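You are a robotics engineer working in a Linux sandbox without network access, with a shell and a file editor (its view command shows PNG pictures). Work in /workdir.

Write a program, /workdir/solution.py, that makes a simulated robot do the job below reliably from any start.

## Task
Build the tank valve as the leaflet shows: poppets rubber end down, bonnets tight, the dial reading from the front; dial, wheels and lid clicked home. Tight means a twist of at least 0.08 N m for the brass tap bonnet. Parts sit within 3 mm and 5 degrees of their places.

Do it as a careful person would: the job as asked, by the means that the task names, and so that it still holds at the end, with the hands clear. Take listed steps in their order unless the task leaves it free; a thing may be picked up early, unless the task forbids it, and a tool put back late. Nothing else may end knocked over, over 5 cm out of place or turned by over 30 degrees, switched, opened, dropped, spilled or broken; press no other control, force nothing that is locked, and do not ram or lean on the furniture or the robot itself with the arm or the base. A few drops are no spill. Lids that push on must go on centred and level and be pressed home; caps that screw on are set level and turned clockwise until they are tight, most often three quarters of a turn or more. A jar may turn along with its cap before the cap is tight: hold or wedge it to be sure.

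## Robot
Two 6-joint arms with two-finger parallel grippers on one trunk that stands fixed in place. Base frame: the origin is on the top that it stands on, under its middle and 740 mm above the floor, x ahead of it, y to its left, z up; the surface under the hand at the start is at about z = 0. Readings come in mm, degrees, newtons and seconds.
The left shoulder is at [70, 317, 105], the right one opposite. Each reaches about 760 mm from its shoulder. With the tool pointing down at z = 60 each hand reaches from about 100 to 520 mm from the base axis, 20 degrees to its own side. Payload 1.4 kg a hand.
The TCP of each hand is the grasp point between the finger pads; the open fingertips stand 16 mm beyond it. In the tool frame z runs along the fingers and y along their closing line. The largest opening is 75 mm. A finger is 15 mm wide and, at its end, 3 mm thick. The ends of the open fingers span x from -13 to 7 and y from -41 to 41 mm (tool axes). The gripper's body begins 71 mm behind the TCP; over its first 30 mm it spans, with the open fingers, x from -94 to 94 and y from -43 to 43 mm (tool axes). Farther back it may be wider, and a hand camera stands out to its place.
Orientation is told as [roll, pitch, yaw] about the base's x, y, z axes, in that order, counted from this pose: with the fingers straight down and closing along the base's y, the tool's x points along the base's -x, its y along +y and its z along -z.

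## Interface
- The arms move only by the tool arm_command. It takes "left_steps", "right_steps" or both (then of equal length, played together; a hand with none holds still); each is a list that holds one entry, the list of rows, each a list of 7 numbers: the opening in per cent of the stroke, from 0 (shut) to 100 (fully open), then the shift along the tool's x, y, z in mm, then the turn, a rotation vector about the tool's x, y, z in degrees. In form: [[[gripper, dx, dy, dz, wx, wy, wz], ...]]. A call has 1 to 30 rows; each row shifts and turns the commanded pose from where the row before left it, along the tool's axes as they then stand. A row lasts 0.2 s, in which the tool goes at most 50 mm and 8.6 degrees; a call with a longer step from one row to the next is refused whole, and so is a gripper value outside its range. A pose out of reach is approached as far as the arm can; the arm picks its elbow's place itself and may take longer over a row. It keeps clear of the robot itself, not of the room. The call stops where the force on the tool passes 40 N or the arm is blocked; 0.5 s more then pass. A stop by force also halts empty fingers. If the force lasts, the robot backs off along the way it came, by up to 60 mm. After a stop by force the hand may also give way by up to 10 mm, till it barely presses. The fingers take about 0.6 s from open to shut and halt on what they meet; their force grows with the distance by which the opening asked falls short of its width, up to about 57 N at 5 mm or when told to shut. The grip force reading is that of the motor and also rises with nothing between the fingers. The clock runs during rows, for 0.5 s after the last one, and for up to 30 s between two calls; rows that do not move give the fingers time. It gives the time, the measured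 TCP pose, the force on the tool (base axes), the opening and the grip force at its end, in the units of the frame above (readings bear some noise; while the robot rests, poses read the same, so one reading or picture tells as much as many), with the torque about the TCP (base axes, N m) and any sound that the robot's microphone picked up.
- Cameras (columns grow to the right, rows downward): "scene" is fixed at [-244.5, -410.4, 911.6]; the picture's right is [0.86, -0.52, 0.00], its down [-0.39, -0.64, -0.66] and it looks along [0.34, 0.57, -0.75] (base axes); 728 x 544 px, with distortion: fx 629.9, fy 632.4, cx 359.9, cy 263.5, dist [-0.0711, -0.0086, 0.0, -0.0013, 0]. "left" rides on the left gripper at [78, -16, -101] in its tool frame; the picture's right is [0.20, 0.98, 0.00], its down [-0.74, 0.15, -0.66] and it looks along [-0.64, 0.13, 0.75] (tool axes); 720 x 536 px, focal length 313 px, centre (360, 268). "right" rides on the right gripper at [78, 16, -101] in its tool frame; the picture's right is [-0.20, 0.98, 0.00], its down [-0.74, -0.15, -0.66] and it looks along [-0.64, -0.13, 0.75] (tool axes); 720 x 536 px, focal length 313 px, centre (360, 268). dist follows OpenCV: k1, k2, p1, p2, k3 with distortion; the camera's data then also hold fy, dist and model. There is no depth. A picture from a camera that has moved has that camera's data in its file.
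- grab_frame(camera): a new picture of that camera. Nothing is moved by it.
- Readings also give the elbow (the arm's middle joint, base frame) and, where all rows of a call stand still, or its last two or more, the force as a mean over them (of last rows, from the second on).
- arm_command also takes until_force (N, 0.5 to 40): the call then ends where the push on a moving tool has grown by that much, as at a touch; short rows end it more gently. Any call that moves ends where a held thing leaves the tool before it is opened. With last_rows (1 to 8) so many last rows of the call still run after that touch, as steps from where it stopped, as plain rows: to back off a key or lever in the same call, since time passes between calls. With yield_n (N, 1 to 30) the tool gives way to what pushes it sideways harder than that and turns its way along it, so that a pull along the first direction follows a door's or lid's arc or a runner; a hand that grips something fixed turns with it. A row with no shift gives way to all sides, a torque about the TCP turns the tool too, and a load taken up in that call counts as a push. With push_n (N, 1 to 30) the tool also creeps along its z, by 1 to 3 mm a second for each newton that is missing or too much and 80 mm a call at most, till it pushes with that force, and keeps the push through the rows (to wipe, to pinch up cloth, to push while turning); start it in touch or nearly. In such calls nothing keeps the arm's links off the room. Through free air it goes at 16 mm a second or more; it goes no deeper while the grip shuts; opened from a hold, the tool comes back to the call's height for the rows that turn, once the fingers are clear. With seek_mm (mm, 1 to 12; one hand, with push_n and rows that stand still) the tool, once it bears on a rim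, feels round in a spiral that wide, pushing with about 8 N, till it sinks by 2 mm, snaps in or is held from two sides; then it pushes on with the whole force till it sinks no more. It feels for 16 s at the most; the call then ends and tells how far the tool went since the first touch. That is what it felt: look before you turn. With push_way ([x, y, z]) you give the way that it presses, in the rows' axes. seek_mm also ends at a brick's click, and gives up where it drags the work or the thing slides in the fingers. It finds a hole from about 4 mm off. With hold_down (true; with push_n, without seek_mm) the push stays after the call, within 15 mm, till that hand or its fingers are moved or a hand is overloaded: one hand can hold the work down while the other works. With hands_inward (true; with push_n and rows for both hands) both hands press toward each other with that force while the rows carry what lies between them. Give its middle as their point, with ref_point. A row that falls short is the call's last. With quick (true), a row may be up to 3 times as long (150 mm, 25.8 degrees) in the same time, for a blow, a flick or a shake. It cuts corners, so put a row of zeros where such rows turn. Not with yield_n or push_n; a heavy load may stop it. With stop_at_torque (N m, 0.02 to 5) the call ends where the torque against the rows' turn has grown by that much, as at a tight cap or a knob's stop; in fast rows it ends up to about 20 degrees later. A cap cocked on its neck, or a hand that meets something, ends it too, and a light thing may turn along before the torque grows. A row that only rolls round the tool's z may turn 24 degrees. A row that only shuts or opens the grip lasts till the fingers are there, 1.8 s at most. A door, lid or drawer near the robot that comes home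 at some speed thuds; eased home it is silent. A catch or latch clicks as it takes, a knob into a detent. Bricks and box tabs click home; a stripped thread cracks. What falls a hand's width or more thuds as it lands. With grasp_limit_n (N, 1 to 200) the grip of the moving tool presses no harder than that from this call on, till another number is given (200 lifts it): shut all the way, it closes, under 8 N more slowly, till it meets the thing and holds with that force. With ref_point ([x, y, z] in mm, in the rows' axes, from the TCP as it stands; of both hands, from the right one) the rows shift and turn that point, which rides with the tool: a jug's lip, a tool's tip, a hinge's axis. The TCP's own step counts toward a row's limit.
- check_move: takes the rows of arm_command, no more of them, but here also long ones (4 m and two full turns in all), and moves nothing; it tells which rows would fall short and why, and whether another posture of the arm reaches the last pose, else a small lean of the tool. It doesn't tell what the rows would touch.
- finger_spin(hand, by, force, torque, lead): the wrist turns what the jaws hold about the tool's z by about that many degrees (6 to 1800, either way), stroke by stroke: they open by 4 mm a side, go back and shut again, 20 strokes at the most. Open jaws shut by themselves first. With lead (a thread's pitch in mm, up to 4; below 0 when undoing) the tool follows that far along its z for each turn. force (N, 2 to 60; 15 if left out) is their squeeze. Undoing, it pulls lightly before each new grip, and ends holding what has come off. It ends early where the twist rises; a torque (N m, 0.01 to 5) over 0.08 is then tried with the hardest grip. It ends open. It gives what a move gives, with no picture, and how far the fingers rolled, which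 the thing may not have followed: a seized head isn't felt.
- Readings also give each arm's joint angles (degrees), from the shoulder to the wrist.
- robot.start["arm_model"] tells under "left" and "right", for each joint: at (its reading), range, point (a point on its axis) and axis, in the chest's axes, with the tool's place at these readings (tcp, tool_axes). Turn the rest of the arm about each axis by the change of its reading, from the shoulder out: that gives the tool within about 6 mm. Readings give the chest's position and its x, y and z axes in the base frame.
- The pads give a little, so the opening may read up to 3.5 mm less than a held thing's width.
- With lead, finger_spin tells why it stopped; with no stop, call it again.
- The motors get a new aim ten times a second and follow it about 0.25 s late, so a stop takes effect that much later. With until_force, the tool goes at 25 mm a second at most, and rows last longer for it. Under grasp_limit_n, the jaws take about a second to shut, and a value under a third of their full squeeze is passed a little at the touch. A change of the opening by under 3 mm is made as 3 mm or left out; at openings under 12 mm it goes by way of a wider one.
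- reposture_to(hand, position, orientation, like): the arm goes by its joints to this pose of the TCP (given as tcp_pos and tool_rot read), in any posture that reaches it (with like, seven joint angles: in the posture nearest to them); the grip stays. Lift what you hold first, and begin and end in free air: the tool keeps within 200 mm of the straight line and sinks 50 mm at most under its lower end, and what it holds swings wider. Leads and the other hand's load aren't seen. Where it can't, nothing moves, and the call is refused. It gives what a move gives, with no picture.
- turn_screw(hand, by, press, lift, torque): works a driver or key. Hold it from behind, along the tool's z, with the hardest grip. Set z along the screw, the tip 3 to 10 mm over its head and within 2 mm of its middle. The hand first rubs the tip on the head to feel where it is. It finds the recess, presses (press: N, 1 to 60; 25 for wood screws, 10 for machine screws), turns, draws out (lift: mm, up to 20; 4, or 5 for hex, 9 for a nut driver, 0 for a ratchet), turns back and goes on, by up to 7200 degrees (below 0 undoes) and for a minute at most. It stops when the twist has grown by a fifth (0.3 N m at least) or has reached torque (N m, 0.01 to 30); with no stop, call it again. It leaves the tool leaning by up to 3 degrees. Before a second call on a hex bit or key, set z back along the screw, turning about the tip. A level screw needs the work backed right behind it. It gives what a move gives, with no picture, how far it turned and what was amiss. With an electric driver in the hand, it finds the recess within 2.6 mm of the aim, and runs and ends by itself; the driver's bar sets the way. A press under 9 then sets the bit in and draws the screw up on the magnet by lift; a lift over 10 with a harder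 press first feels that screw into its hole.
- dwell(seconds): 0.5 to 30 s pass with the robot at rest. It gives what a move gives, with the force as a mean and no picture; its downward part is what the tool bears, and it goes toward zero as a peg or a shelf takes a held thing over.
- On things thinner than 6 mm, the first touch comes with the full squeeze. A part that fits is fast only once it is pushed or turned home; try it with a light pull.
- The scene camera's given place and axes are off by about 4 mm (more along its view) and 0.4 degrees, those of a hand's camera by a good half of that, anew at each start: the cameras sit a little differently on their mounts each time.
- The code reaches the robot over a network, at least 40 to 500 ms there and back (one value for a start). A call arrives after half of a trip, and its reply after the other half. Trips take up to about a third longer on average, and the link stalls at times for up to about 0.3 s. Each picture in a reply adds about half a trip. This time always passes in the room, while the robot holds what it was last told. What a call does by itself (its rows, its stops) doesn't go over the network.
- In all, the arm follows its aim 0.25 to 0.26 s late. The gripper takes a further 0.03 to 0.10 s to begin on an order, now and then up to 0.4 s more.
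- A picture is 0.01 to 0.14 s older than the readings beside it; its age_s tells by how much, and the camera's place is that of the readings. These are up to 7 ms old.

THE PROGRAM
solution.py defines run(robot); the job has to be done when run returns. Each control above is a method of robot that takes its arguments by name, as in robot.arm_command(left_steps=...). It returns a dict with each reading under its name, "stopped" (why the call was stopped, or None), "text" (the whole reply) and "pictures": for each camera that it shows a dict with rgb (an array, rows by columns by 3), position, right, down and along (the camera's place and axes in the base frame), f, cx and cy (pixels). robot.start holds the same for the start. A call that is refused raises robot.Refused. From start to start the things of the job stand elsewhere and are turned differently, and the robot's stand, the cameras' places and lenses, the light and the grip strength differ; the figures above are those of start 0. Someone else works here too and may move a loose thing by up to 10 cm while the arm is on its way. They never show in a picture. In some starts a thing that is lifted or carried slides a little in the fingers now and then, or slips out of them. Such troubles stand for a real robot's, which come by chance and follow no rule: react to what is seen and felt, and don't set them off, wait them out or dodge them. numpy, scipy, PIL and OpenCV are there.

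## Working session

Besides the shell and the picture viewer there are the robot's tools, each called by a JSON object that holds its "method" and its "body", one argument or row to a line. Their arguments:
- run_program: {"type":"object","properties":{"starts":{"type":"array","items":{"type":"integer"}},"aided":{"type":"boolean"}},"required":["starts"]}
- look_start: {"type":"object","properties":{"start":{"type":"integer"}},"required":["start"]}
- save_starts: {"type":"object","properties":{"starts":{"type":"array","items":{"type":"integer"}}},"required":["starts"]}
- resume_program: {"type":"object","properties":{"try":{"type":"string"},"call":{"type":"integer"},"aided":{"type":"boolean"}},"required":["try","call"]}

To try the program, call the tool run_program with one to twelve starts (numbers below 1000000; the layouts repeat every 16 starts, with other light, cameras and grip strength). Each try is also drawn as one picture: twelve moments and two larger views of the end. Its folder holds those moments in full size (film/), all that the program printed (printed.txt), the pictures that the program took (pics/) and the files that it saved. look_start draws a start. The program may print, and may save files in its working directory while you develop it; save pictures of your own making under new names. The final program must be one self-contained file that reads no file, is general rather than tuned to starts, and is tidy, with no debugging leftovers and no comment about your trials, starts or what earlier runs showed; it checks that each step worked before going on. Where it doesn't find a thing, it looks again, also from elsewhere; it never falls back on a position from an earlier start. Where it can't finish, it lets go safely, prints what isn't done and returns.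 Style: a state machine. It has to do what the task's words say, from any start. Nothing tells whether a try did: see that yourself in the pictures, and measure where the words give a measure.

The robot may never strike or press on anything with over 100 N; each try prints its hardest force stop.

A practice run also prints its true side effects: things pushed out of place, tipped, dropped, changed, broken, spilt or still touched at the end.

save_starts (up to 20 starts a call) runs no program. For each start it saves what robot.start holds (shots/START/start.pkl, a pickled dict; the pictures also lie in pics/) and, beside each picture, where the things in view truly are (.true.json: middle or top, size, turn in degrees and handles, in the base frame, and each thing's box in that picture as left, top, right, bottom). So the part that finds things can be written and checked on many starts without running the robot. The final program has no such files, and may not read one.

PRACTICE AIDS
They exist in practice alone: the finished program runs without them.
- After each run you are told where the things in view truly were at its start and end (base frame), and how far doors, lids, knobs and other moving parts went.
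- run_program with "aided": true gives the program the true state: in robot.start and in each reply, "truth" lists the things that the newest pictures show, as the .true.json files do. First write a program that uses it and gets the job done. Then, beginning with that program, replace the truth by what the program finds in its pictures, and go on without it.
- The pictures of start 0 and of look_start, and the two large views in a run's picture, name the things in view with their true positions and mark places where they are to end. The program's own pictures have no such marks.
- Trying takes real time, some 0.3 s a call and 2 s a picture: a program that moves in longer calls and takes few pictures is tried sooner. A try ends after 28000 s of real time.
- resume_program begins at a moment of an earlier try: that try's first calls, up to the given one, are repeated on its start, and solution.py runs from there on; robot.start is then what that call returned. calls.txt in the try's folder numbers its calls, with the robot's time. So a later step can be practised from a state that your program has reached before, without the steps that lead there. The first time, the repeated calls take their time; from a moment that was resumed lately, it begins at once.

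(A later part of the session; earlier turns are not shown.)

```bash
cd /workdir && python3 -c "
import json,pickle
for i in [0,16,10,26,42,1002,1,17,9,1001]:
    s=pickle.load(open(f'shots/{i}/start.pkl','rb'))
    T={}
    for c in ['scene','left','right']:
        for t in json.load(open(f'shots/{i}/pics/000_{c}.true.json'))['things']:
            T[(t['name'],tuple(t['centre']))]=t
    print('==',i,'L',s['left_tcp_pos'],'cam',s['pictures']['scene']['position'],s['pictures']['scene']['f'])
    print('   '+'; '.join(f\"{t['name'].split()[-1] if 'wheel' not in t['name'] else t['name'].split()[0]} {int(t['centre'][0])},{int(t['centre'][1])},{int(t['centre'][2])} y{int(t['yaw'])}\"+(f\" T{t['tilt']}\" if t['tilt'] else '') for k,t in sorted(T.items())))
"; python3 -c "
import pkgutil
print(sorted(m.name for m in pkgutil.iter_modules() if 'site-packages' in str(m.module_finder)))"
```

```text
== 0 L [158.1, 538.8, 125.8] cam [-244.5 -410.4  911.6] 629.9
   bonnet 217,573,11 y-135 T90; bonnet 268,510,11 y38 T90; lid 426,495,14 y-82; rotor 340,667,10 y-47; green 89,641,8 y-93; dial 302,571,8 y-82; red 478,231,8 y-73; block 162,434,11 y-73; poppet 156,453,24 y-73; poppet 168,415,24 y-73; stub 126,-158,19 y-62; stub 245,59,19 y179; housing 380,0,38 y-169
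== 16 L [158.3, 539.1, 125.7] cam [-323.1 1288.8  858.4] 696.3
   bonnet 217,573,11 y-135 T90; bonnet 268,510,11 y38 T90; lid 426,495,14 y-82; rotor 340,667,10 y-47; green 89,641,8 y-93; dial 302,571,8 y-82; red 478,231,8 y-73; block 162,434,11 y-73; poppet 156,453,24 y-73; poppet 168,415,24 y-73; stub 126,-158,19 y-62; stub 245,59,19 y179; housing 380,0,38 y-169
== 10 L [293.1, 376.6, 130.9] cam [1126.9 -399.4  777.3] 609.6
   bonnet 121,-170,11 y-95 T90; bonnet 221,-121,16 y-10; lid 221,137,14 y46; rotor 254,-361,10 y-95; green 313,-101,8 y142; dial 109,-92,8 y-1; red 318,-23,8 y99; block 390,-294,11 y-28; leaflet 595,227,133 y-4; poppet 372,-285,24 y-28; poppet 408,-304,24 y-28; stub 615,-125,19 y-141; stub 750,-116,19 y-120; housing 753,14,38 y-171
== 26 L [293.1, 376.5, 130.8] cam [1164.8 -357.4  753.7] 621.2
   bonnet 121,-170,11 y-95 T90; bonnet 221,-121,16 y-10; lid 221,137,14 y46; rotor 254,-361,10 y-95; green 313,-101,8 y142; dial 109,-92,8 y-1; red 318,-23,8 y99; block 390,-294,11 y-28; leaflet 595,227,133 y-4; poppet 372,-285,24 y-28; poppet 408,-304,24 y-28; stub 615,-125,19 y-141; stub 750,-116,19 y-120; housing 753,14,38 y-171
== 42 L [293.6, 376.7, 130.9] cam [1173.1 -356.9  739.2] 621.2
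   bonnet 121,-170,11 y-95 T90; bonnet 221,-121,16 y-10; lid 221,137,14 y46; rotor 254,-361,10 y-95; green 313,-101,8 y142; dial 109,-92,8 y-1; red 318,-23,8 y99; block 390,-294,11 y-28; leaflet 595,227,133 y-4; poppet 372,-285,24 y-28; poppet 408,-304,24 y-28; stub 615,-125,19 y-141; stub 750,-116,19 y-120; housing 753,14,38 y-171
== 1002 L [293.1, 376.5, 131.0] cam [-193.6 -449.1  760.9] 568.6
   bonnet 121,-170,11 y-95 T90; bonnet 221,-121,16 y-10; lid 221,137,14 y46; rotor 254,-361,10 y-95; green 313,-101,8 y142; dial 109,-92,8 y-1; red 318,-23,8 y99; block 390,-294,11 y-28; leaflet 595,227,133 y-4; poppet 372,-285,24 y-28; poppet 408,-304,24 y-28; stub 615,-125,19 y-141; housing 753,14,38 y-171
== 1 L [398.5, 298.1, 124.6] cam [-278.3 -786.6  862.7] 541.8
   bonnet 188,34,11 y152 T90; bonnet 275,-43,16 y-129; lid 520,37,14 y-76; rotor 323,-50,10 y23; green 382,188,8 y-90; dial 358,63,8 y-79; red 406,-183,8 y66; block 186,-106,11 y-94; leaflet 596,-353,133 y-91; poppet 187,-86,24 y-94; stub 199,-747,19 y72; stub 374,-459,19 y172; housing 135,-530,38 y45
== 17 L [398.4, 298.2, 125.0] cam [-245.5 -861.9  819.6] 525.1
   bonnet 188,34,11 y152 T90; bonnet 275,-43,16 y-129; lid 520,37,14 y-76; green 382,188,8 y-90; dial 358,63,8 y-79; red 406,-183,8 y66; block 186,-106,11 y-94; leaflet 596,-353,133 y-91; poppet 187,-86,24 y-94; poppet 333,-135,14 y-8; stub 199,-747,19 y72; stub 374,-459,19 y172; housing 135,-530,38 y45
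== 9 L [398.1, 298.2, 123.5] cam [-252.4 -362.1  903.9] 696.3
   bonnet 145,234,16 y-63; bonnet 236,252,11 y120 T90; lid 532,373,14 y88; rotor 318,450,10 y118; green 462,39,8 y-87; dial 331,318,8 y-119; red 137,1,8 y-103; block 379,160,11 y-65; leaflet 633,-27,133 y-98; poppet 171,82,14 y175; poppet 371,178,24 y-65; stub 386,-262,19 y85; stub 421,-388,19 y95; housing 259,-244,38 y-160
== 1001 L [398.3, 298.2, 123.2] cam [ -97.  -562.7  856.4] 616.9
   bonnet 145,234,16 y-63; bonnet 236,252,11 y120 T90; lid 532,373,14 y88; rotor 318,450,10 y118; green 462,39,8 y-87; dial 331,318,8 y-119; red 137,1,8 y-103; block 379,160,11 y-65; leaflet 633,-27,133 y-98; poppet 171,82,14 y175; poppet 371,178,24 y-65; stub 386,-262,19 y85; stub 421,-388,19 y95; housing 259,-244,38 y-160
['OpenGL', 'PIL', 'absl', 'etils', 'fsspec', 'glfw', 'importlib_resources', 'mujoco', 'numpy', 'scipy', 'typing_extensions', 'zipp']
```

```bash
cd /workdir && cat > dev/x_core.py <<'EOF'
import time, json, pickle
import numpy as np, cv2
from scipy.spatial.transform import Rotation as Rot
np.set_printoptions(precision=2, suppress=True, linewidth=200)
R0=np.diag([-1.,1.,-1.])
def rpy2R(r): return Rot.from_euler('xyz',r,degrees=True).as_matrix()@R0
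def R2rpy(R): return Rot.from_matrix(R@R0).as_euler('xyz',degrees=True)
def rv(R): return Rot.from_matrix(R).as_rotvec(degrees=True)
def Rv(v): return Rot.from_rotvec(v,degrees=True).as_matrix()
class X:
    def __init__(s,robot):
        s.r=robot; s.last=robot.start; s.n=0; s.log=[]
        s.cmd={h:s.pose(h) for h in ('left','right')}
        s.g={'left':100,'right':100}
    def pose(s,h): return np.array(s.last[h+'_tcp_pos'],float), rpy2R(s.last[h+'_tool_rot'])
    def rec(s,name,r,t0):
        s.last={**s.last,**r}
        s.log.append({'name':name,'cmd':{h:(p.copy(),R.copy()) for h,(p,R) in s.cmd.items()},**{k:v for k,v in r.items() if k!='pictures'},'pics':list(r.get('pictures',{}))})
        print(name,'wall %.2f'%(time.time()-t0),'clock',r.get('clock'),'pics',list(r.get('pictures',{})),'stopped',r.get('stopped'))
        return r
    def rows(s,h,p,R,g=None,v=35,w=7,hold=0):
        p0,Rc=s.cmd[h]
        g=s.g[h] if g is None else g
        d=np.array(p,float)-p0; a=rv(Rc.T@R)
        n=max(1,int(np.ceil(max(np.linalg.norm(d)/v,np.linalg.norm(a)/w))))
        out=[]
        for i in range(n):
            out.append([float(g),*map(float,Rc.T@d/n),*map(float,a/n)]); Rc=Rc@Rv(a/n)
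        s.cmd[h]=(np.array(p,float),R); s.g[h]=g
        return out+[[float(g),0,0,0,0,0,0]]*hold
    def go(s,h,p,R,g=None,v=35,w=7,hold=0,**kw):
        rows=s.rows(h,p,R,g,v,w,hold)
        for i in range(0,len(rows),30):
            t0=time.time()
            r=s.rec('go',s.r.arm_command(**{h+'_steps':[rows[i:i+30]]},**kw),t0)
        pm,Rm=s.pose(h)
        print('   ',h,'cmd',np.array(p),R2rpy(R),'err',pm-p,rv(Rm@R.T),'F',r[h+'_contact_force'],'T',r[h+'_wrist_torque'],'w',r[h+'_grip_width'],r[h+'_grasp_force'],'q',r[h+'_joint angles'])
        return r
    def snap(s,c,name=None):
        t0=time.time(); r=s.r.grab_frame(camera=c); s.rec('grab',r,t0)
        return r['pictures'][c]
    def done(s): pickle.dump(s.log,open('log.pkl','wb'))
EOF
cat > dev/e1.py <<'EOF'
def run(robot):
    x=X(robot)
    print([m for m in dir(robot) if not m.startswith('_')])
    h='right'
    r=x.go(h,[380,-298,150],rpy2R([0,-10,0])); print(r['text']); print(r.keys())
    r=x.go(h,[380,-298,150],rpy2R([0,-10,0]),hold=2); print(r['text'])
    print(robot.check_move(right_steps=[[[100,0,0,-200,0,0,0],[100,-400,0,0,0,0,0]]]))
    x.go(h,[500,-280,170],rpy2R([0,-45,0])); x.snap(h)
    x.go(h,[520,-130,170],rpy2R([0,-45,10]))
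    x.go(h,[560,-130,220],rpy2R([0,-55,10]))
    x.go(h,[560,-220,220],rpy2R([0,-55,10]))
    x.go(h,[560,-330,220],rpy2R([0,-55,10]))
    x.go(h,[520,-330,130],rpy2R([0,-50,10]))
    x.go(h,[520,-200,130],rpy2R([0,-50,10]))
    x.go(h,[520,-100,130],rpy2R([0,-50,10]))
    x.go(h,[400,-200,170],rpy2R([0,-15,20]))
    x.go(h,[340,-110,150],rpy2R([0,0,30]))
    x.go(h,[320,-110,140],rpy2R([0,0,0]))
    r=robot.dwell(seconds=1);print(r['text'])
    x.snap('scene')
    x.done()
EOF
cat dev/x_core.py dev/e1.py > solution.py
```

```text
(no output)
```

{"method": "run_program", "body": {
  "starts": [4],
  "aided": true
}}

```text
start 4: the program ran to its end; ended at 20 s after 17 calls; force stops 0; side effects: none; picture: runs/004_start4/film.png
truly, at the start (base frame, mm): tap poppet middle [352.0, 145.0, 24.0], turned -69.0 degrees; tap poppet middle [366.0, 108.0, 24.0], turned -69.0 degrees; gauge magnet rotor middle [416.0, 47.0, 10.0], turned -100.0 degrees; yellow valve housing middle [429.0, -302.0, 38.0], turned -80.0 degrees; vent hose stub middle [143.0, -159.0, 19.0], turned 24.0 degrees; vent hose stub middle [276.0, -590.0, 19.0], turned 37.0 degrees; brass tap bonnet middle [162.0, 96.0, 16.0], turned -123.0 degrees; red hand wheel middle [219.0, 57.0, 8.0], turned 32.0 degrees; brass tap bonnet middle [311.0, 212.0, 11.0], turned -179.0 degrees; green hand wheel middle [169.0, 227.0, 8.0], turned -150.0 degrees; level dial middle [410.0, 297.0, 8.0], turned -120.0 degrees; clear housing lid middle [593.0, 174.0, 14.0], turned -88.0 degrees; small drilled block middle [359.0, 126.0, 11.0], turned -69.0 degrees; tank valve leaflet middle [667.0, -224.0, 133.0], turned -90.0 degrees
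truly, at the end (base frame, mm): tap poppet middle [352.0, 145.0, 24.0], turned -69.0 degrees; tap poppet middle [366.0, 108.0, 24.0], turned -69.0 degrees; gauge magnet rotor middle [416.0, 47.0, 10.0], turned -100.0 degrees; yellow valve housing middle [429.0, -302.0, 38.0], turned -80.0 degrees; vent hose stub middle [143.0, -159.0, 19.0], turned 24.0 degrees; vent hose stub middle [276.0, -590.0, 19.0], turned 37.0 degrees; brass tap bonnet middle [162.0, 96.0, 16.0], turned -123.0 degrees; red hand wheel middle [219.0, 57.0, 8.0], turned 32.0 degrees; brass tap bonnet middle [311.0, 212.0, 11.0], turned -179.0 degrees; green hand wheel middle [169.0, 227.0, 8.0], turned -150.0 degrees; level dial middle [410.0, 297.0, 8.0], turned -120.0 degrees; clear housing lid middle [593.0, 174.0, 14.0], turned -88.0 degrees; small drilled block middle [359.0, 126.0, 11.0], turned -69.0 degrees; tank valve leaflet middle [667.0, -224.0, 133.0], turned -90.0 degrees
0.8, 0.6] T [-0.01, 0.0, -0.02] w 74.9 0.1 q [8.8, 14.2, 0.0, 82.1, 28.9, 89.0, -0.5]
go wall 0.42 clock 9.3 pics [] stopped None
    right cmd [ 560 -330  220] [  0. -55.  10.] err [2.5 0.  1.8] [ 0.15 -0.18 -0.14] F [-1.7, 0.4, -0.8] T [-0.03, 0.01, 0.01] w 74.9 0.0 q [-7.2, 14.6, 0.0, 81.0, 30.4, 76.0, -9.8]
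go wall 0.36 clock 10.4 pics [] stopped None
    right cmd [ 520 -330  130] [  0. -50.  10.] err [-1.3  2.   0.8] [ 0.28  0.25 -0.32] F [2.5, 0.2, -0.1] T [-0.01, 0.05, -0.02] w 74.9 0.0 q [-7.2, 8.9, 0.0, 105.2, 17.4, 76.9, -10.9]
go wall 0.47 clock 12.0 pics [] stopped None
    right cmd [ 520 -200  130] [  0. -50.  10.] err [-1.3  0.6  1.8] [ 0.13  0.02 -0.05] F [0.9, 0.8, 0.6] T [-0.03, 0.04, -0.01] w 74.9 0.2 q [12.9, 10.0, 0.0, 104.2, 15.9, 92.1, 2.0]
go wall 0.56 clock 13.2 pics [] stopped None
    right cmd [ 520 -100  130] [  0. -50.  10.] err [ 0.1 -1.2  1.3] [ 0.16 -0.17  0.15] F [-0.7, -0.2, -0.1] T [-0.01, 0.01, -0.01] w 74.9 0.0 q [26.5, 17.5, 0.0, 94.6, 18.9, 102.4, 10.8]
go wall 0.48 clock 15.0 pics [] stopped None
    right cmd [ 400 -200  170] [ -0. -15.  20.] err [2.6 2.  1.4] [ 0.09  0.03 -0.27] F [-1.8, 0.3, -0.8] T [-0.01, 0.02, -0.03] w 74.9 0.1 q [16.5, 15.9, 0.0, 75.1, 74.1, 89.1, -3.1]
go wall 0.40 clock 16.4 pics [] stopped None
    right cmd [ 340 -110  150] [ 0.  0. 30.] err [-0.5  1.2  1.3] [ 0.19 -0.12  0.3 ] F [-1.9, -0.8, -1.6] T [0.03, -0.02, -0.01] w 74.9 0.0 q [33.9, 25.6, 0.0, 67.0, 87.2, 90.0, 3.6]
go wall 0.46 clock 17.9 pics [] stopped None
    right cmd [ 320 -110  140] [0. 0. 0.] err [0.  0.1 0.2] [-0.1  0.2  0.3] F [1.5, 1.1, -0.2] T [-0.03, -0.02, 0.03] w 74.9 0.0 q [32.0, 19.6, 0.0, 78.1, 82.5, 89.9, 31.7]
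clock: 19.5
left_tcp_pos: [398.5, 297.7, 133.0]
left_tool_rot: [-0.1, -0.1, 0.2]
left_contact_force: [-0.7, -0.5, -0.2]
left_mean force: [-0.35, -0.1, 0.04]
left_wrist_torque: [0.01, 0.01, -0.02]
left_grip_width: 74.9
left_grasp_force: 0.2
left_joint angles: [0.2, 25.0, 0.0, 72.2, 82.8, 89.9, 0.4]
left_elbow: [192.1, 298.9, 344.1]
right_tcp_pos: [320.0, -110.0, 140.1]
right_tool_rot: [-0.1, 0.2, 0.4]
right_contact_force: [0.6, 0.6, 0.0]
right_mean force: [0.85, 0.45, 0.38]
right_wrist_torque: [0.02, 0.03, 0.03]
right_grip_width: 74.9
right_grasp_force: 0.1
right_joint angles: [32.0, 19.6, 0.0, 78.1, 82.5, 90.0, 31.7]
right_elbow: [152.1, -242.1, 354.1]
chest position: [0.0, -0.1, 105.0]
chest axes: [[1.0, 0.0, 0.0], [0.0, 1.0, 0.0], [0.0, 0.0, 1.0]]
grab wall 0.61 clock None pics ['scene'] stopped None
```

```bash
cd /workdir; ls -R runs | tail -80
```

```text
runs:
002_start10
004_start4

runs/002_start10:
pics

runs/002_start10/pics:
000_left.json
000_left.png
000_right.json
000_right.png
000_scene.json
000_scene.png

runs/004_start4:
calls.txt
film
film.png
log.pkl
pics
printed.txt
solution.py

runs/004_start4/film:
00_0s.png
01_0s.png
02_6s.png
03_6s.png
04_12s.png
05_12s.png
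06_18s.png
07_18s.png
08_20s.png
09_20s.png
10_20s.png
11_20s.png

runs/004_start4/pics:
000_left.json
000_left.png
000_right.json
000_right.png
000_scene.json
000_scene.png
005_right.json
005_right.png
020_scene.json
020_scene.png
```

```bash
cd /workdir; head -90 runs/004_start4/printed.txt | cut -c1-400; cat runs/004_start4/calls.txt | cut -c1-200 | head; cat runs/004_start4/pics/005_right.json
```

```text
['Refused', 'start']
go wall 0.34 clock 1.0 pics [] stopped None
    right cmd [ 380 -298  150] [  0. -10.   0.] err [ 0.2  0.  -0.9] [0.1  0.   0.12] F [1.2, -0.6, -0.2] T [0.0, 0.03, 0.02] w 74.9 0.0 q [0.3, 11.2, 0.0, 85.9, 72.9, 89.9, 0.2]
clock: 1.0
left_tcp_pos: [398.5, 297.7, 132.9]
left_tool_rot: [-0.1, -0.1, 0.2]
left_contact_force: [0.3, 0.1, -0.5]
left_wrist_torque: [0.02, 0.02, 0.01]
left_grip_width: 74.9
left_grasp_force: 0.1
left_joint angles: [0.2, 25.0, 0.0, 72.2, 82.7, 89.9, 0.4]
left_elbow: [192.1, 298.9, 344.1]
right_tcp_pos: [380.2, -298.0, 149.1]
right_tool_rot: [0.1, -10.0, 0.1]
right_contact_force: [1.2, -0.6, -0.2]
right_wrist_torque: [0.0, 0.03, 0.02]
right_grip_width: 74.9
right_grasp_force: 0.0
right_joint angles: [0.3, 11.2, 0.0, 85.9, 72.9, 89.9, 0.2]
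right_elbow: [131.1, -300.0, 363.9]
right joints allow a turn about the tool's z of: [120.0, -120.0]
chest position: [0.0, -0.1, 105.0]
chest axes: [[1.0, 0.0, 0.0], [0.0, 1.0, 0.0], [0.0, 0.0, 1.0]]
dict_keys(['stopped', 'text', 'clock', 'left_tcp_pos', 'left_tool_rot', 'left_contact_force', 'left_wrist_torque', 'left_grip_width', 'left_grasp_force', 'left_joint angles', 'left_elbow', 'right_tcp_pos', 'right_tool_rot', 'right_contact_force', 'right_wrist_torque', 'right_grip_width', 'right_grasp_force', 'right_joint angles', 'right_elbow', "right joints allow a turn about the tool's z of", 'c
go wall 0.29 clock 2.2 pics [] stopped None
    right cmd [ 380 -298  150] [  0. -10.   0.] err [ 0.2 -0.1 -1. ] [0.1  0.   0.12] F [0.6, 0.4, 0.0] T [-0.02, -0.03, 0.0] w 74.9 0.2 q [0.3, 11.2, 0.0, 85.9, 73.0, 90.0, 0.2]
clock: 2.2
left_tcp_pos: [398.5, 297.7, 132.9]
left_tool_rot: [-0.1, -0.1, 0.2]
left_contact_force: [0.1, 1.0, 0.0]
left_mean force: [0.19, -0.19, 0.1]
left_wrist_torque: [0.0, -0.02, -0.01]
left_grip_width: 74.9
left_grasp_force: 0.1
left_joint angles: [0.2, 25.0, 0.0, 72.2, 82.8, 89.9, 0.4]
left_elbow: [192.1, 298.9, 344.1]
right_tcp_pos: [380.2, -298.1, 149.0]
right_tool_rot: [0.1, -10.0, 0.1]
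right_contact_force: [0.6, 0.4, 0.0]
right_mean force: [0.66, 0.04, 0.44]
right_wrist_torque: [-0.02, -0.03, 0.0]
right_grip_width: 74.9
right_grasp_force: 0.2
right_joint angles: [0.3, 11.2, 0.0, 85.9, 73.0, 90.0, 0.2]
right_elbow: [131.1, -300.0, 363.9]
right joints allow a turn about the tool's z of: [120.0, -120.0]
chest position: [0.0, -0.1, 105.0]
chest axes: [[1.0, 0.0, 0.0], [0.0, 1.0, 0.0], [0.0, 0.0, 1.0]]
{'stopped': None, 'text': 'right hand would fall short: row 1, 2 (row 1: joint 4 at its end (1 is at the shoulder); short by 138.0 mm and 0.0 degrees; no clear posture reaches the last pose from here)', 'right hand would fall short': 'row 1, 2 (row 1: joint 4 at its end (1 is at the shoulder); short by 138.0 mm and 0.0 degrees; no clear posture reaches the last pose from here)', 'truth': [{'name':
go wall 0.53 clock 4.0 pics [] stopped None
    right cmd [ 500 -280  170] [  0. -45.   0.] err [-0.7 -0.9  1. ] [-0.07  0.2   0.03] F [1.2, -0.5, 1.3] T [0.03, 0.04, 0.03] w 74.9 0.1 q [3.1, 6.4, 0.0, 96.1, 32.8, 92.2, 2.2]
grab wall 0.50 clock None pics ['right'] stopped None
go wall 0.47 clock 5.7 pics [] stopped None
    right cmd [ 520 -130  170] [  0. -45.  10.] err [1.1 3.6 0. ] [ 0.1  -0.18 -0.03] F [-2.2, -0.5, -1.4] T [0.02, -0.03, 0.02] w 74.9 0.1 q [22.9, 18.5, 0.0, 81.6, 35.4, 99.1, 9.2]
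go wall 0.54 clock 6.7 pics [] stopped None
    right cmd [ 560 -130  220] [  0. -55.  10.] err [0.2 2.6 0.1] [0.14 0.23 0.05] F [-0.9, 0.5, -0.3] T [-0.02, 0.07, -0.02] w 74.9 0.1 q [21.3, 20.3, 0.0, 73.8, 31.6, 99.1, 6.7]
go wall 0.34 clock 7.9 pics [] stopped None
    right cmd [ 560 -220  220] [  0. -55.  10.] err [-0.4  0.  -0.6] [ 0.14  0.23 -0.15] F [1.4, 0.8, 0.6] T [-0.01, 0.0, -0.02] w 74.9 0.1 q [8.8, 14.2, 0.0, 82.1, 28.9, 89.0, -0.5]
go wall 0.42 clock 9.3 pics [] stopped None
    right cmd [ 560 -330  220] [  0. -55.  10.] err [2.5 0.  1.8] [ 0.15 -0.18 -0.14] F [-1.7, 0.4, -0.8] T [-0.03, 0.01, 0.01] w 74.9 0.0 q [-7.2, 14.6, 0.0, 81.0, 30.4, 76.0, -9.8]
go wall 0.36 clock 10.4 pics [] stopped None
    right cmd [ 520 -330  130] [  0. -50.  10.] err [-1.3  2.   0.8] [ 0.28  0.25 -0.32] F [2.5, 0.2, -0.1] T [-0.01, 0.05, -0.02] w 74.9 0.0 q [-7.2, 8.9, 0.0, 105.2, 17.4, 76.9, -10.9]
go wall 0.47 clock 12.0 pics [] stopped None
    right cmd [ 520 -200  130] [  0. -50.  10.] err [-1.3  0.6  1.8] [ 0.13  0.02 -0.05] F [0.9, 0.8, 0.6] T [-0.03, 0.04, -0.01] w 74.9 0.2 q [12.9, 10.0, 0.0, 104.2, 15.9, 92.1, 2.0]
go wall 0.56 clock 13.2 pics [] stopped None
    right cmd [ 520 -100  130] [  0. -50.  10.] err [ 0.1 -1.2  1.3] [ 0.16 -0.17  0.15] F [-0.7, -0.2, -0.1] T [-0.01, 0.01, -0.01] w 74.9 0.0 q [26.5, 17.5, 0.0, 94.6, 18.9, 102.4, 10.8]
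go wall 0.48 clock 15.0 pics [] stopped None
    right cmd [ 400 -200  170] [ -0. -15.  20.] err [2.6 2.  1.4] [ 0.09  0.03 -0.27] F [-1.8, 0.3, -0.8] T [-0.01, 0.02, -0.03] w 74.9 0.1 q [16.5, 15.9, 0.0, 75.1, 74.1, 89.1, -3.1]
go wall 0.40 clock 16.4 pics [] stopped None
    right cmd [ 340 -110  150] [ 0.  0. 30.] err [-0.5  1.2  1.3] [ 0.19 -0.12  0.3 ] F [-1.9, -0.8, -1.6] T [0.03, -0.02, -0.01] w 74.9 0.0 q [33.9, 25.6, 0.0, 67.0, 87.2, 90.0, 3.6]
go wall 0.46 clock 17.9 pics [] stopped None
    right cmd [ 320 -110  140] [0. 0. 0.] err [0.  0.1 0.2] [-0.1  0.2  0.3] F [1.5, 1.1, -0.2] T [-0.03, -0.02, 0.03] w 74.9 0.0 q [32.0, 19.6, 0.0, 78.1, 82.5, 89.9, 31.7]
clock: 19.5
left_tcp_pos: [398.5, 297.7, 133.0]
left_tool_rot: [-0.1, -0.1, 0.2]
left_contact_force: [-0.7, -0.5, -0.2]
left_mean force: [-0.35, -0.1, 0.04]
left_wrist_torque: [0.01, 0.01, -0.02]
left_grip_width: 74.9
left_grasp_force: 0.2
left_joint angles: [0.2, 25.0, 0.0, 72.2, 82.8, 89.9, 0.4]
left_elbow: [192.1, 298.9, 344.1]
right_tcp_pos: [320.0, -110.0, 140.1]
right_tool_rot: [-0.1, 0.2, 0.4]
right_contact_force: [0.6, 0.6, 0.0]
right_mean force: [0.85, 0.45, 0.38]
right_wrist_torque: [0.02, 0.03, 0.03]
right_grip_width: 74.9
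right_grasp_force: 0.1
right_joint angles: [32.0, 19.6, 0.0, 78.1, 82.5, 90.0, 31.7]
1 1.0 s arm_command
2 2.2 s arm_command
3 2.2 s check_move
4 4.0 s arm_command
5 4.1 s grab_frame
6 5.7 s arm_command
7 6.7 s arm_command
8 7.9 s arm_command
9 9.3 s arm_command
10 10.4 s arm_command
{"position": [372.7, -265.0, 188.4], "right": [0.1433, 0.9793, 0.1436], "down": [0.0607, -0.1535, 0.9863], "along": [0.9878, -0.1325, -0.0814], "f": 313.0, "cx": 360.0, "cy": 268.0, "age_s": 0.028}
```

View /workdir/runs/004_start4/pics/005_right.png

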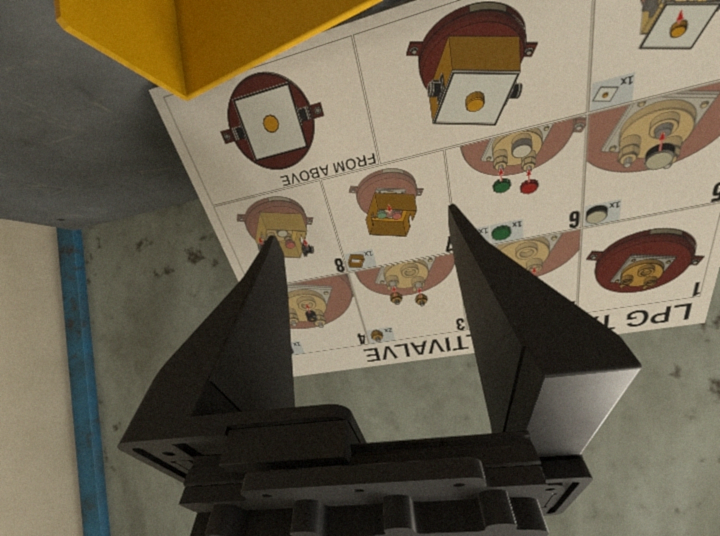

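```bash
cd /workdir && cat > dev/x_kin.py <<'EOF'
def Rx(a): return Rv([a,0,0])
def Ry(a): return Rv([0,a,0])
def Rz(a): return Rv([0,0,a])
RT=np.array([[0,0,1.],[0,1,0],[-1,0,0]])
BASE={'left':np.array([60,300,0.]),'right':np.array([60,-300,0.])}
SG={'left':-1,'right':1}
LO=np.array([-148,-88,2,-88,2,-118.]);HI=np.array([173,118,175,88,178,118.])
def fk(h,q):
    s=SG[h]; A=Rz(s*q[0]); S=BASE[h]+A@[20,0,105]
    E=S+A@Ry(q[1])@[0,0,264]; P=E+A@Ry(q[1]+q[2]-90)@[245,0,60]
    B=A@Ry(q[1]+q[2]+q[3]-90); W=P+B@[74,0,0]
    R=B@Rz(-s*(q[4]-90))@Rx(s*q[5])@RT
    return W+R@[44,0,166.3],R
def ik(h,p,R):
    s=SG[h]; W=np.array(p,float)-R@[44,0,166.3]-BASE[h]
    a=np.degrees(np.arctan2(W[1],W[0])); M=Rz(-a)@R@RT.T
    phi,a6,a7=Rot.from_matrix(M).as_euler('YZX',degrees=True)
    r=np.hypot(W[0],W[1])-20-74*np.cos(np.radians(phi)); z=W[2]-105+74*np.sin(np.radians(phi))
    L1,L2=264,np.hypot(245,60); d=np.hypot(r,z)
    if d>=L1+L2: return None
    q2=np.degrees(np.arctan2(r,z)-np.arccos((L1**2+d*d-L2**2)/(2*L1*d)))
    q4=180-np.degrees(np.arccos((L1**2+L2**2-d*d)/(2*L1*L2)))+np.degrees(np.arctan2(60,245))
    return np.array([s*a,q2,q4,phi+90-q2-q4,90-s*a6,s*a7])
def margin(h,p,R):
    q=ik(h,p,R)
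    return -99 if q is None else min((q-LO).min(),(HI-q).min())
def camtool(h):
    s=SG[h]
    al=np.array([-0.6435,-0.1325*s,0.754]);al/=np.linalg.norm(al)
    ri=np.array([-0.2035*s,0.979,0]);ri-=al*(al@ri);ri/=np.linalg.norm(ri)
    return np.array([78,16*s,-101.]),np.c_[ri,np.cross(al,ri),al]
def lookpose(h,target,dist,R,uv=(360,150)):
    c,C=camtool(h); d=C@np.array([(uv[0]-360)/313,(uv[1]-268)/313,1]);d/=np.linalg.norm(d)
    return np.array(target,float)-R@(c+d*dist)
EOF
cat dev/x_core.py dev/x_kin.py > dev/xl.py; cat > dev/t1.py <<'EOF'
from xl import *
for i in range(16):
    s=pickle.load(open(f'shots/{i}/start.pkl','rb'))
    for h in ['left','right']:
        q=np.delete(s[h+'_joint angles'],2); p,R=fk(h,q)
        P=s['pictures'][h]; Rm=rpy2R(s[h+'_tool_rot'])
        if i<3: print(p-s[h+'_tcp_pos'],rv(R@Rm.T),ik(h,s[h+'_tcp_pos'],Rm)-q, Rm.T@(P['position']-s[h+'_tcp_pos']), (Rm.T@np.c_[P['right'],P['down'],P['along']]).T.round(4).tolist())
    P=s['pictures']['scene']; im=P['rgb']
    hsv=cv2.cvtColor(im,cv2.COLOR_RGB2HSV)
    m=(((hsv[...,0]<10)|(hsv[...,0]>172))&(hsv[...,1]>120)).astype(np.uint8)
    n,l,st,c=cv2.connectedComponentsWithStats(m)
    k=1+np.argmax(st[1:,4]); pts=np.argwhere(l==k)[:,::-1].astype(float)
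    K=np.array([[P['f'],0,P['cx']],[0,P['fy'],P['cy']],[0,0,1]])
    u=cv2.undistortPoints(pts[:,None],K,P['dist'])[:,0]
    d=np.c_[u,np.ones(len(u))]@np.array([P['right'],P['down'],P['along']])
    W=P['position']+d*((25-P['position'][2])/d[:,2:])
    (cx,cy),r=cv2.minEnclosingCircle(W[:,:2].astype(np.float32))
    print(i,'valve',round(cx),round(cy),round(r),'dL',round(np.hypot(cx-60,cy-300)),'dR',round(np.hypot(cx-60,cy+300)))
EOF
PYTHONPATH=dev python3 dev/t1.py
```

```text
Traceback (most recent call last):
  File "/workdir/dev/t1.py", line 1, in <module>
    from xl import *
  File "/workdir/dev/xl.py", line 2, in <module>
    import numpy as np, cv2
ModuleNotFoundError: No module named 'cv2'
```

```bash
cd /workdir && echo $PYTHONPATH; python3 dev/t1.py
```

```text
[-0.08  0.31 -0.12] [-0.06  0.08  0.1 ] [ 0.03 -0.14  0.11 -0.05 -0.04 -0.07] [  76.53  -16.59 -101.12] [[0.2031, 0.9791, 0.0014], [-0.7379, 0.154, -0.6571], [-0.6438, 0.1324, 0.7537]]
[-0.34 -0.02 -0.01] [0.  0.  0.1] [-0.01  0.08 -0.12  0.04  0.    0.09] [  77.98   16.07 -101.67] [[-0.2025, 0.9793, -0.0003], [-0.7376, -0.1528, -0.6577], [-0.644, -0.1329, 0.7534]]
0 valve 310 221 121 dL 262 dR 578
[ 0.09  0.12 -0.27] [-0.  0. -0.] [ 0.02 -0.02 -0.03  0.05  0.    0.02] [  77.68  -17.3  -101.21] [[0.2019, 0.9795, -0.0004], [-0.7382, 0.1519, -0.6573], [-0.6437, 0.1329, 0.7536]]
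[-0.2   0.08 -0.08] [ 0.   0.  -0.1] [-0.    0.05 -0.09  0.04  0.   -0.1 ] [  77.95   16.34 -101.71] [[-0.2047, 0.9789, -0.0009], [-0.7374, -0.1549, -0.6575], [-0.6437, -0.1339, 0.7535]]
1 valve 336 -310 138 dL 670 dR 276
[0.06 0.2  0.18] [-0.  0. -0.] [ 0.03 -0.02  0.06 -0.05  0.    0.03] [  79.05  -17.21 -101.23] [[0.2033, 0.9791, -0.001], [-0.7383, 0.1526, -0.6569], [-0.643, 0.1343, 0.754]]
[-0.11  0.18 -0.23] [-0.   0.1  0.1] [-0.04 -0.07  0.03 -0.06 -0.    0.06] [  78.08   15.72 -102.07] [[-0.2011, 0.9796, -0.0013], [-0.738, -0.1524, -0.6574], [-0.6442, -0.1311, 0.7535]]
2 valve 315 -116 113 dL 488 dR 315
3 valve 310 -98 121 dL 469 dR 321
4 valve 310 -112 112 dL 481 dR 313
5 valve 327 -282 110 dL 641 dR 268
6 valve 320 -232 108 dL 592 dR 268
7 valve 316 -184 69 dL 547 dR 281
8 valve 305 -15 112 dL 399 dR 376
9 valve 311 -15 113 dL 403 dR 380
10 valve 502 -83 120 dL 585 dR 493
11 valve 302 5 121 dL 381 dR 389
12 valve 311 -83 122 dL 458 dR 331
13 valve 309 -14 109 dL 401 dR 379
14 valve 305 -186 127 dL 544 dR 270
15 valve 309 -92 120 dL 464 dR 324
```

```bash
cd /workdir && cat > dev/e2.py <<'EOF'
def run(robot):
    x=X(robot)
    def view(h,target,dist,rpy,uv=(360,150),tag=''):
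        R=rpy2R(rpy); p=lookpose(h,target,dist,R,uv)
        m=margin(h,p,R)
        if m<0: print('SKIP',tag,p,m); return
        x.go(h,p,R,hold=1); x.snap(h); print('PIC',len(x.log),tag)
    h='right'
    x.go(h,[430,-298,170],rpy2R([0,-25,0]))
    # leaflet: board leans from (571,0) to about (720,265)
    for y,z in [(-380,185),(-275,185),(-170,185),(-65,185),(-65,115),(-170,115),(-275,115),(-380,115)]:
        xx=571+z*0.56
        view(h,[xx,y,z],200,[0,-62,0],(365,130),'leaf')
    for y in (-380,-220,-70):
        view(h,[596,y,45],230,[0,-42,0],(365,130),'leaf')
    x.go(h,[400,-200,170],rpy2R([0,-15,20]))
    V=[310,-112,70]
    for rpy,d,uv in [([0,0,30],200,(360,150)),([0,0,0],200,(360,150)),([0,0,-40],200,(360,150)),([0,0,-70],200,(360,150)),([0,0,70],200,(360,150)),([0,0,120],200,(360,150)),([0,0,30],165,(360,130)),([0,0,30],150,(360,60)),([0,0,30],200,(360,250)),([0,-15,30],200,(360,150)),([0,-30,30],200,(360,150))]:
        view(h,V,d,rpy,uv,'valve')
    x.go(h,[330,-300,150],rpy2R([0,0,0]))
    view(h,[429,-302,38],240,[0,0,0],tag='housing')
    view(h,[429,-302,38],240,[0,0,70],tag='housing')
    x.go(h,[330,-400,150],rpy2R([0,0,0]))
    for yaw in (-140,-100,-53,-10,37):
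        view(h,[276,-590,19],170,[0,0,yaw],(360,200),tag='stub')
    view(h,[276,-590,19],170,[0,0,-53],(360,90),tag='stub')
    x.go(h,[250,-450,150],rpy2R([0,0,-40]))
    h='left'
    x.go(h,[350,250,150],rpy2R([0,0,0]))
    V=[310,-112,70]
    for t,yaws,nm in [([410,297,15],(0,-60),'dial'),([311,212,11],(0,-60,-100),'bonnetL'),([359,126,30],(-30,),'block'),([416,47,10],(-35,),'rotor'),([219,57,8],(-50,),'red'),([162,96,16],(-60,),'bonnetS')]:
        for yaw in yaws:
            view(h,t,165,[0,0,yaw],(360,170),nm)
    x.go(h,[350,150,150],rpy2R([0,0,-20]))
    view(h,[593,174,10],230,[0,-20,-12],(360,150),'lid')
    x.go(h,[350,150,150],rpy2R([0,-10,-20]))
    for rpy,d,uv in [([0,-10,-60],200,(360,150)),([0,-10,-20],200,(360,150)),([0,-20,-100],200,(360,150))]:
        view(h,V,d,rpy,uv,'valve')
    x.snap('scene')
    x.done()
EOF
cat dev/xl.py dev/e2.py > solution.py
```

```text
(no output)
```

{"method": "run_program", "body": {
  "starts": [4]
}}

```text
start 4: the program ran to its end; ended at 97 s after 85 calls; force stops 0; side effects: none; picture: runs/005_start4/film.png
truly, at the start (base frame, mm): tap poppet middle [352.0, 145.0, 24.0], turned -69.0 degrees; tap poppet middle [366.0, 108.0, 24.0], turned -69.0 degrees; gauge magnet rotor middle [416.0, 47.0, 10.0], turned -100.0 degrees; yellow valve housing middle [429.0, -302.0, 38.0], turned -80.0 degrees; vent hose stub middle [143.0, -159.0, 19.0], turned 24.0 degrees; vent hose stub middle [276.0, -590.0, 19.0], turned 37.0 degrees; brass tap bonnet middle [162.0, 96.0, 16.0], turned -123.0 degrees; red hand wheel middle [219.0, 57.0, 8.0], turned 32.0 degrees; brass tap bonnet middle [311.0, 212.0, 11.0], turned -179.0 degrees; green hand wheel middle [169.0, 227.0, 8.0], turned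 -150.0 degrees; level dial middle [410.0, 297.0, 8.0], turned -120.0 degrees; clear housing lid middle [593.0, 174.0, 14.0], turned -88.0 degrees; small drilled block middle [359.0, 126.0, 11.0], turned -69.0 degrees; tank valve leaflet middle [667.0, -224.0, 133.0], turned -90.0 degrees
truly, at the end (base frame, mm): yellow valve housing middle [429.0, -302.0, 38.0], turned -80.0 degrees; vent hose stub middle [143.0, -159.0, 19.0], turned 24.0 degrees; vent hose stub middle [276.0, -590.0, 19.0], turned 37.0 degrees; brass tap bonnet middle [162.0, 96.0, 16.0], turned -123.0 degrees; red hand wheel middle [219.0, 57.0, 8.0], turned 32.0 degrees; green hand wheel middle [169.0, 227.0, 8.0], turned -150.0 degrees; level dial middle [410.0, 297.0, 8.0], turned -120.0 degrees; clear housing lid middle [593.0, 174.0, 14.0], turned -88.0 degrees; tank valve leaflet middle [667.0, -224.0, 133.0], turned -90.0 degrees
 ['left'] stopped None
PIC 70 bonnetL
go wall 0.59 clock 81.4 pics [] stopped None
    left cmd [311.39 198.66  61.11] [   0.    0. -100.] err [0.41 0.34 0.09] [0.15 0.28 0.3 ] F [1.0, -0.5, -0.7] T [-0.05, -0.02, 0.03] w 74.9 0.1 q [30.6, 4.8, 0.0, 114.3, 61.2, 90.0, -69.1]
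grab wall 0.51 clock None pics ['left'] stopped None
PIC 72 bonnetL
go wall 0.88 clock 84.5 pics [] stopped None
    left cmd [371.67 121.8   80.11] [  0.   0. -30.] err [ 1.03 -0.    0.89] [-0.34 -0.38 -0.6 ] F [0.0, -0.1, 0.4] T [-0.01, 0.02, -0.03] w 74.9 0.2 q [29.7, 29.5, 0.0, 77.3, 72.7, 89.9, -0.8]
grab wall 0.68 clock None pics ['left'] stopped None
PIC 74 block
SKIP rotor [428.26  41.72  60.11] -3.608605667843179
go wall 0.62 clock 86.4 pics [] stopped None
    left cmd [229.47  48.72  58.11] [  0.   0. -50.] err [-1.07 -0.62 -0.11] [ 0.01  0.14 -0.3 ] F [0.8, -1.1, 0.1] T [0.05, -0.02, 0.02] w 74.9 0.1 q [55.4, 18.0, 0.0, 99.0, 63.1, 89.9, 5.1]
grab wall 0.43 clock None pics ['left'] stopped None
PIC 76 red
go wall 0.36 clock 87.7 pics [] stopped None
    left cmd [170.88  86.03  66.11] [  0.   0. -60.] err [-0.08 -2.03 -1.01] [ 0.31  0.06 -0.2 ] F [0.3, -0.1, 0.1] T [0.01, 0.03, -0.02] w 74.9 0.0 q [62.5, 5.1, 0.0, 113.1, 62.1, 90.1, 2.3]
grab wall 0.42 clock None pics ['left'] stopped None
PIC 78 bonnetS
go wall 0.62 clock 89.6 pics [] stopped None
    left cmd [350 150 150] [  0.   0. -20.] err [ 0.6 -1.9 -0.4] [-0.1  -0.28 -0.3 ] F [-1.4, 0.9, -0.7] T [0.0, -0.04, 0.0] w 74.9 0.1 q [26.7, 22.6, 0.0, 71.7, 85.4, 90.0, 6.4]
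go wall 0.88 clock 91.9 pics [] stopped None
    left cmd [554.12 182.2  117.45] [  0. -20. -12.] err [0.68 1.6  1.45] [-0.05  0.22 -0.03] F [1.4, -0.4, 0.2] T [0.04, 0.04, -0.01] w 74.9 0.1 q [13.3, 57.8, 0.0, 19.0, 83.4, 90.4, 1.2]
grab wall 0.43 clock None pics ['left'] stopped None
PIC 81 lid
go wall 0.54 clock 93.8 pics [] stopped None
    left cmd [350 150 150] [  0. -10. -20.] err [-0.4  1.1  0.8] [-0.07 -0.19 -0.3 ] F [2.3, -0.6, 1.8] T [-0.03, -0.01, 0.0] w 74.9 0.0 q [26.9, 12.2, 0.0, 84.3, 73.4, 91.2, 6.5]
SKIP valve [ 309.01 -106.23  156.81] -99
SKIP valve [ 305.53 -108.21  156.81] -99
go wall 0.86 clock 96.9 pics [] stopped None
    left cmd [315.56 -92.18 154.53] [   0.  -20. -100.] err [-0.46  1.68  0.37] [-0.23 -0.15 -0.03] F [-0.5, 0.0, 0.2] T [-0.01, -0.02, 0.05] w 74.9 0.1 q [55.5, 44.8, 0.0, 34.3, 86.0, 76.1, -42.7]
grab wall 0.66 clock None pics ['left'] stopped None
PIC 84 valve
grab wall 0.53 clock None pics ['scene'] stopped None
```

```bash
cd /workdir; d=$(ls -d runs/* | tail -1); echo $d; grep -E "PIC|SKIP" $d/printed.txt | tr '\n' ';'; ls $d/pics/*.png | xargs -n1 basename | tr '\n' ' '
```

```text
runs/005_start4
PIC 3 leaf;PIC 5 leaf;PIC 7 leaf;PIC 9 leaf;PIC 11 leaf;PIC 13 leaf;PIC 15 leaf;PIC 17 leaf;PIC 19 leaf;PIC 21 leaf;PIC 23 leaf;PIC 26 valve;PIC 28 valve;PIC 30 valve;PIC 32 valve;PIC 34 valve;PIC 36 valve;PIC 38 valve;PIC 40 valve;PIC 42 valve;PIC 44 valve;PIC 46 valve;SKIP housing [ 424.99 -301.24  161.93] -6.678382455214759;SKIP housing [ 426.91 -305.5   161.93] -2.3723038131166305;PIC 50 stub;PIC 52 stub;PIC 54 stub;PIC 56 stub;PIC 58 stub;PIC 60 stub;PIC 64 dial;PIC 66 dial;PIC 68 bonnetL;PIC 70 bonnetL;PIC 72 bonnetL;PIC 74 block;SKIP rotor [428.26  41.72  60.11] -3.608605667843179;PIC 76 red;PIC 78 bonnetS;PIC 81 lid;SKIP valve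 [ 309.01 -106.23  156.81] -99;SKIP valve [ 305.53 -108.21  156.81] -99;PIC 84 valve;000_left.png 000_right.png 000_scene.png 003_right.png 005_right.png 008_right.png 010_right.png 012_right.png 014_right.png 017_right.png 019_right.png 021_right.png 023_right.png 026_right.png 029_right.png 032_right.png 034_right.png 036_right.png 039_right.png 041_right.png 044_right.png 046_right.png 048_right.png 050_right.png 053_right.png 058_right.png 060_right.png 062_right.png 065_right.png 067_right.png 070_right.png 074_left.png 077_left.png 079_left.png 082_left.png 084_left.png 087_left.png 089_left.png 091_left.png 095_left.png 099_left.png 100_scene.png 
```

```bash
cd /workdir && cat > dev/mont.py <<'EOF'
#!/usr/bin/env python3
"""mont.py out cols scale [--crop x0,y0,x1,y1] [--flip] files..."""
import sys,cv2,numpy as np,os
a=sys.argv[1:]; out,cols,sc=a[0],int(a[1]),float(a[2]); a=a[3:]
crop=None;flip=False
while a[0].startswith('--'):
    if a[0]=='--crop': crop=list(map(int,a[1].split(',')));a=a[2:]
    elif a[0]=='--flip': flip=True;a=a[1:]
ims=[]
for f in a:
    im=cv2.imread(f)
    if crop: im=im[crop[1]:crop[3],crop[0]:crop[2]]
    if flip: im=im[::-1,::-1]
    im=cv2.resize(im,None,fx=sc,fy=sc,interpolation=cv2.INTER_CUBIC if sc>1 else cv2.INTER_AREA)
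    cv2.putText(im,os.path.basename(f)[:-4],(3,14),0,0.5,(0,255,255),1)
    ims.append(im)
H=max(i.shape[0] for i in ims);W=max(i.shape[1] for i in ims)
rows=(len(ims)+cols-1)//cols
M=np.zeros((rows*H,cols*W,3),np.uint8)
for k,i in enumerate(ims): M[k//cols*H:k//cols*H+i.shape[0],k%cols*W:k%cols*W+i.shape[1]]=i
cv2.imwrite(out,M)
EOF
chmod +x dev/mont.py; P=runs/005_start4/pics; dev/mont.py v/a.png 3 1.6 --crop 220,20,520,240 --flip $P/{010,008,005,003,012,014,017,019,026}_right.png; dev/mont.py v/b.png 3 1.3 --crop 170,0,550,300 $P/{029,032,034,036,039,041,044,046,053}_right.png
```

```text
(no output)
```

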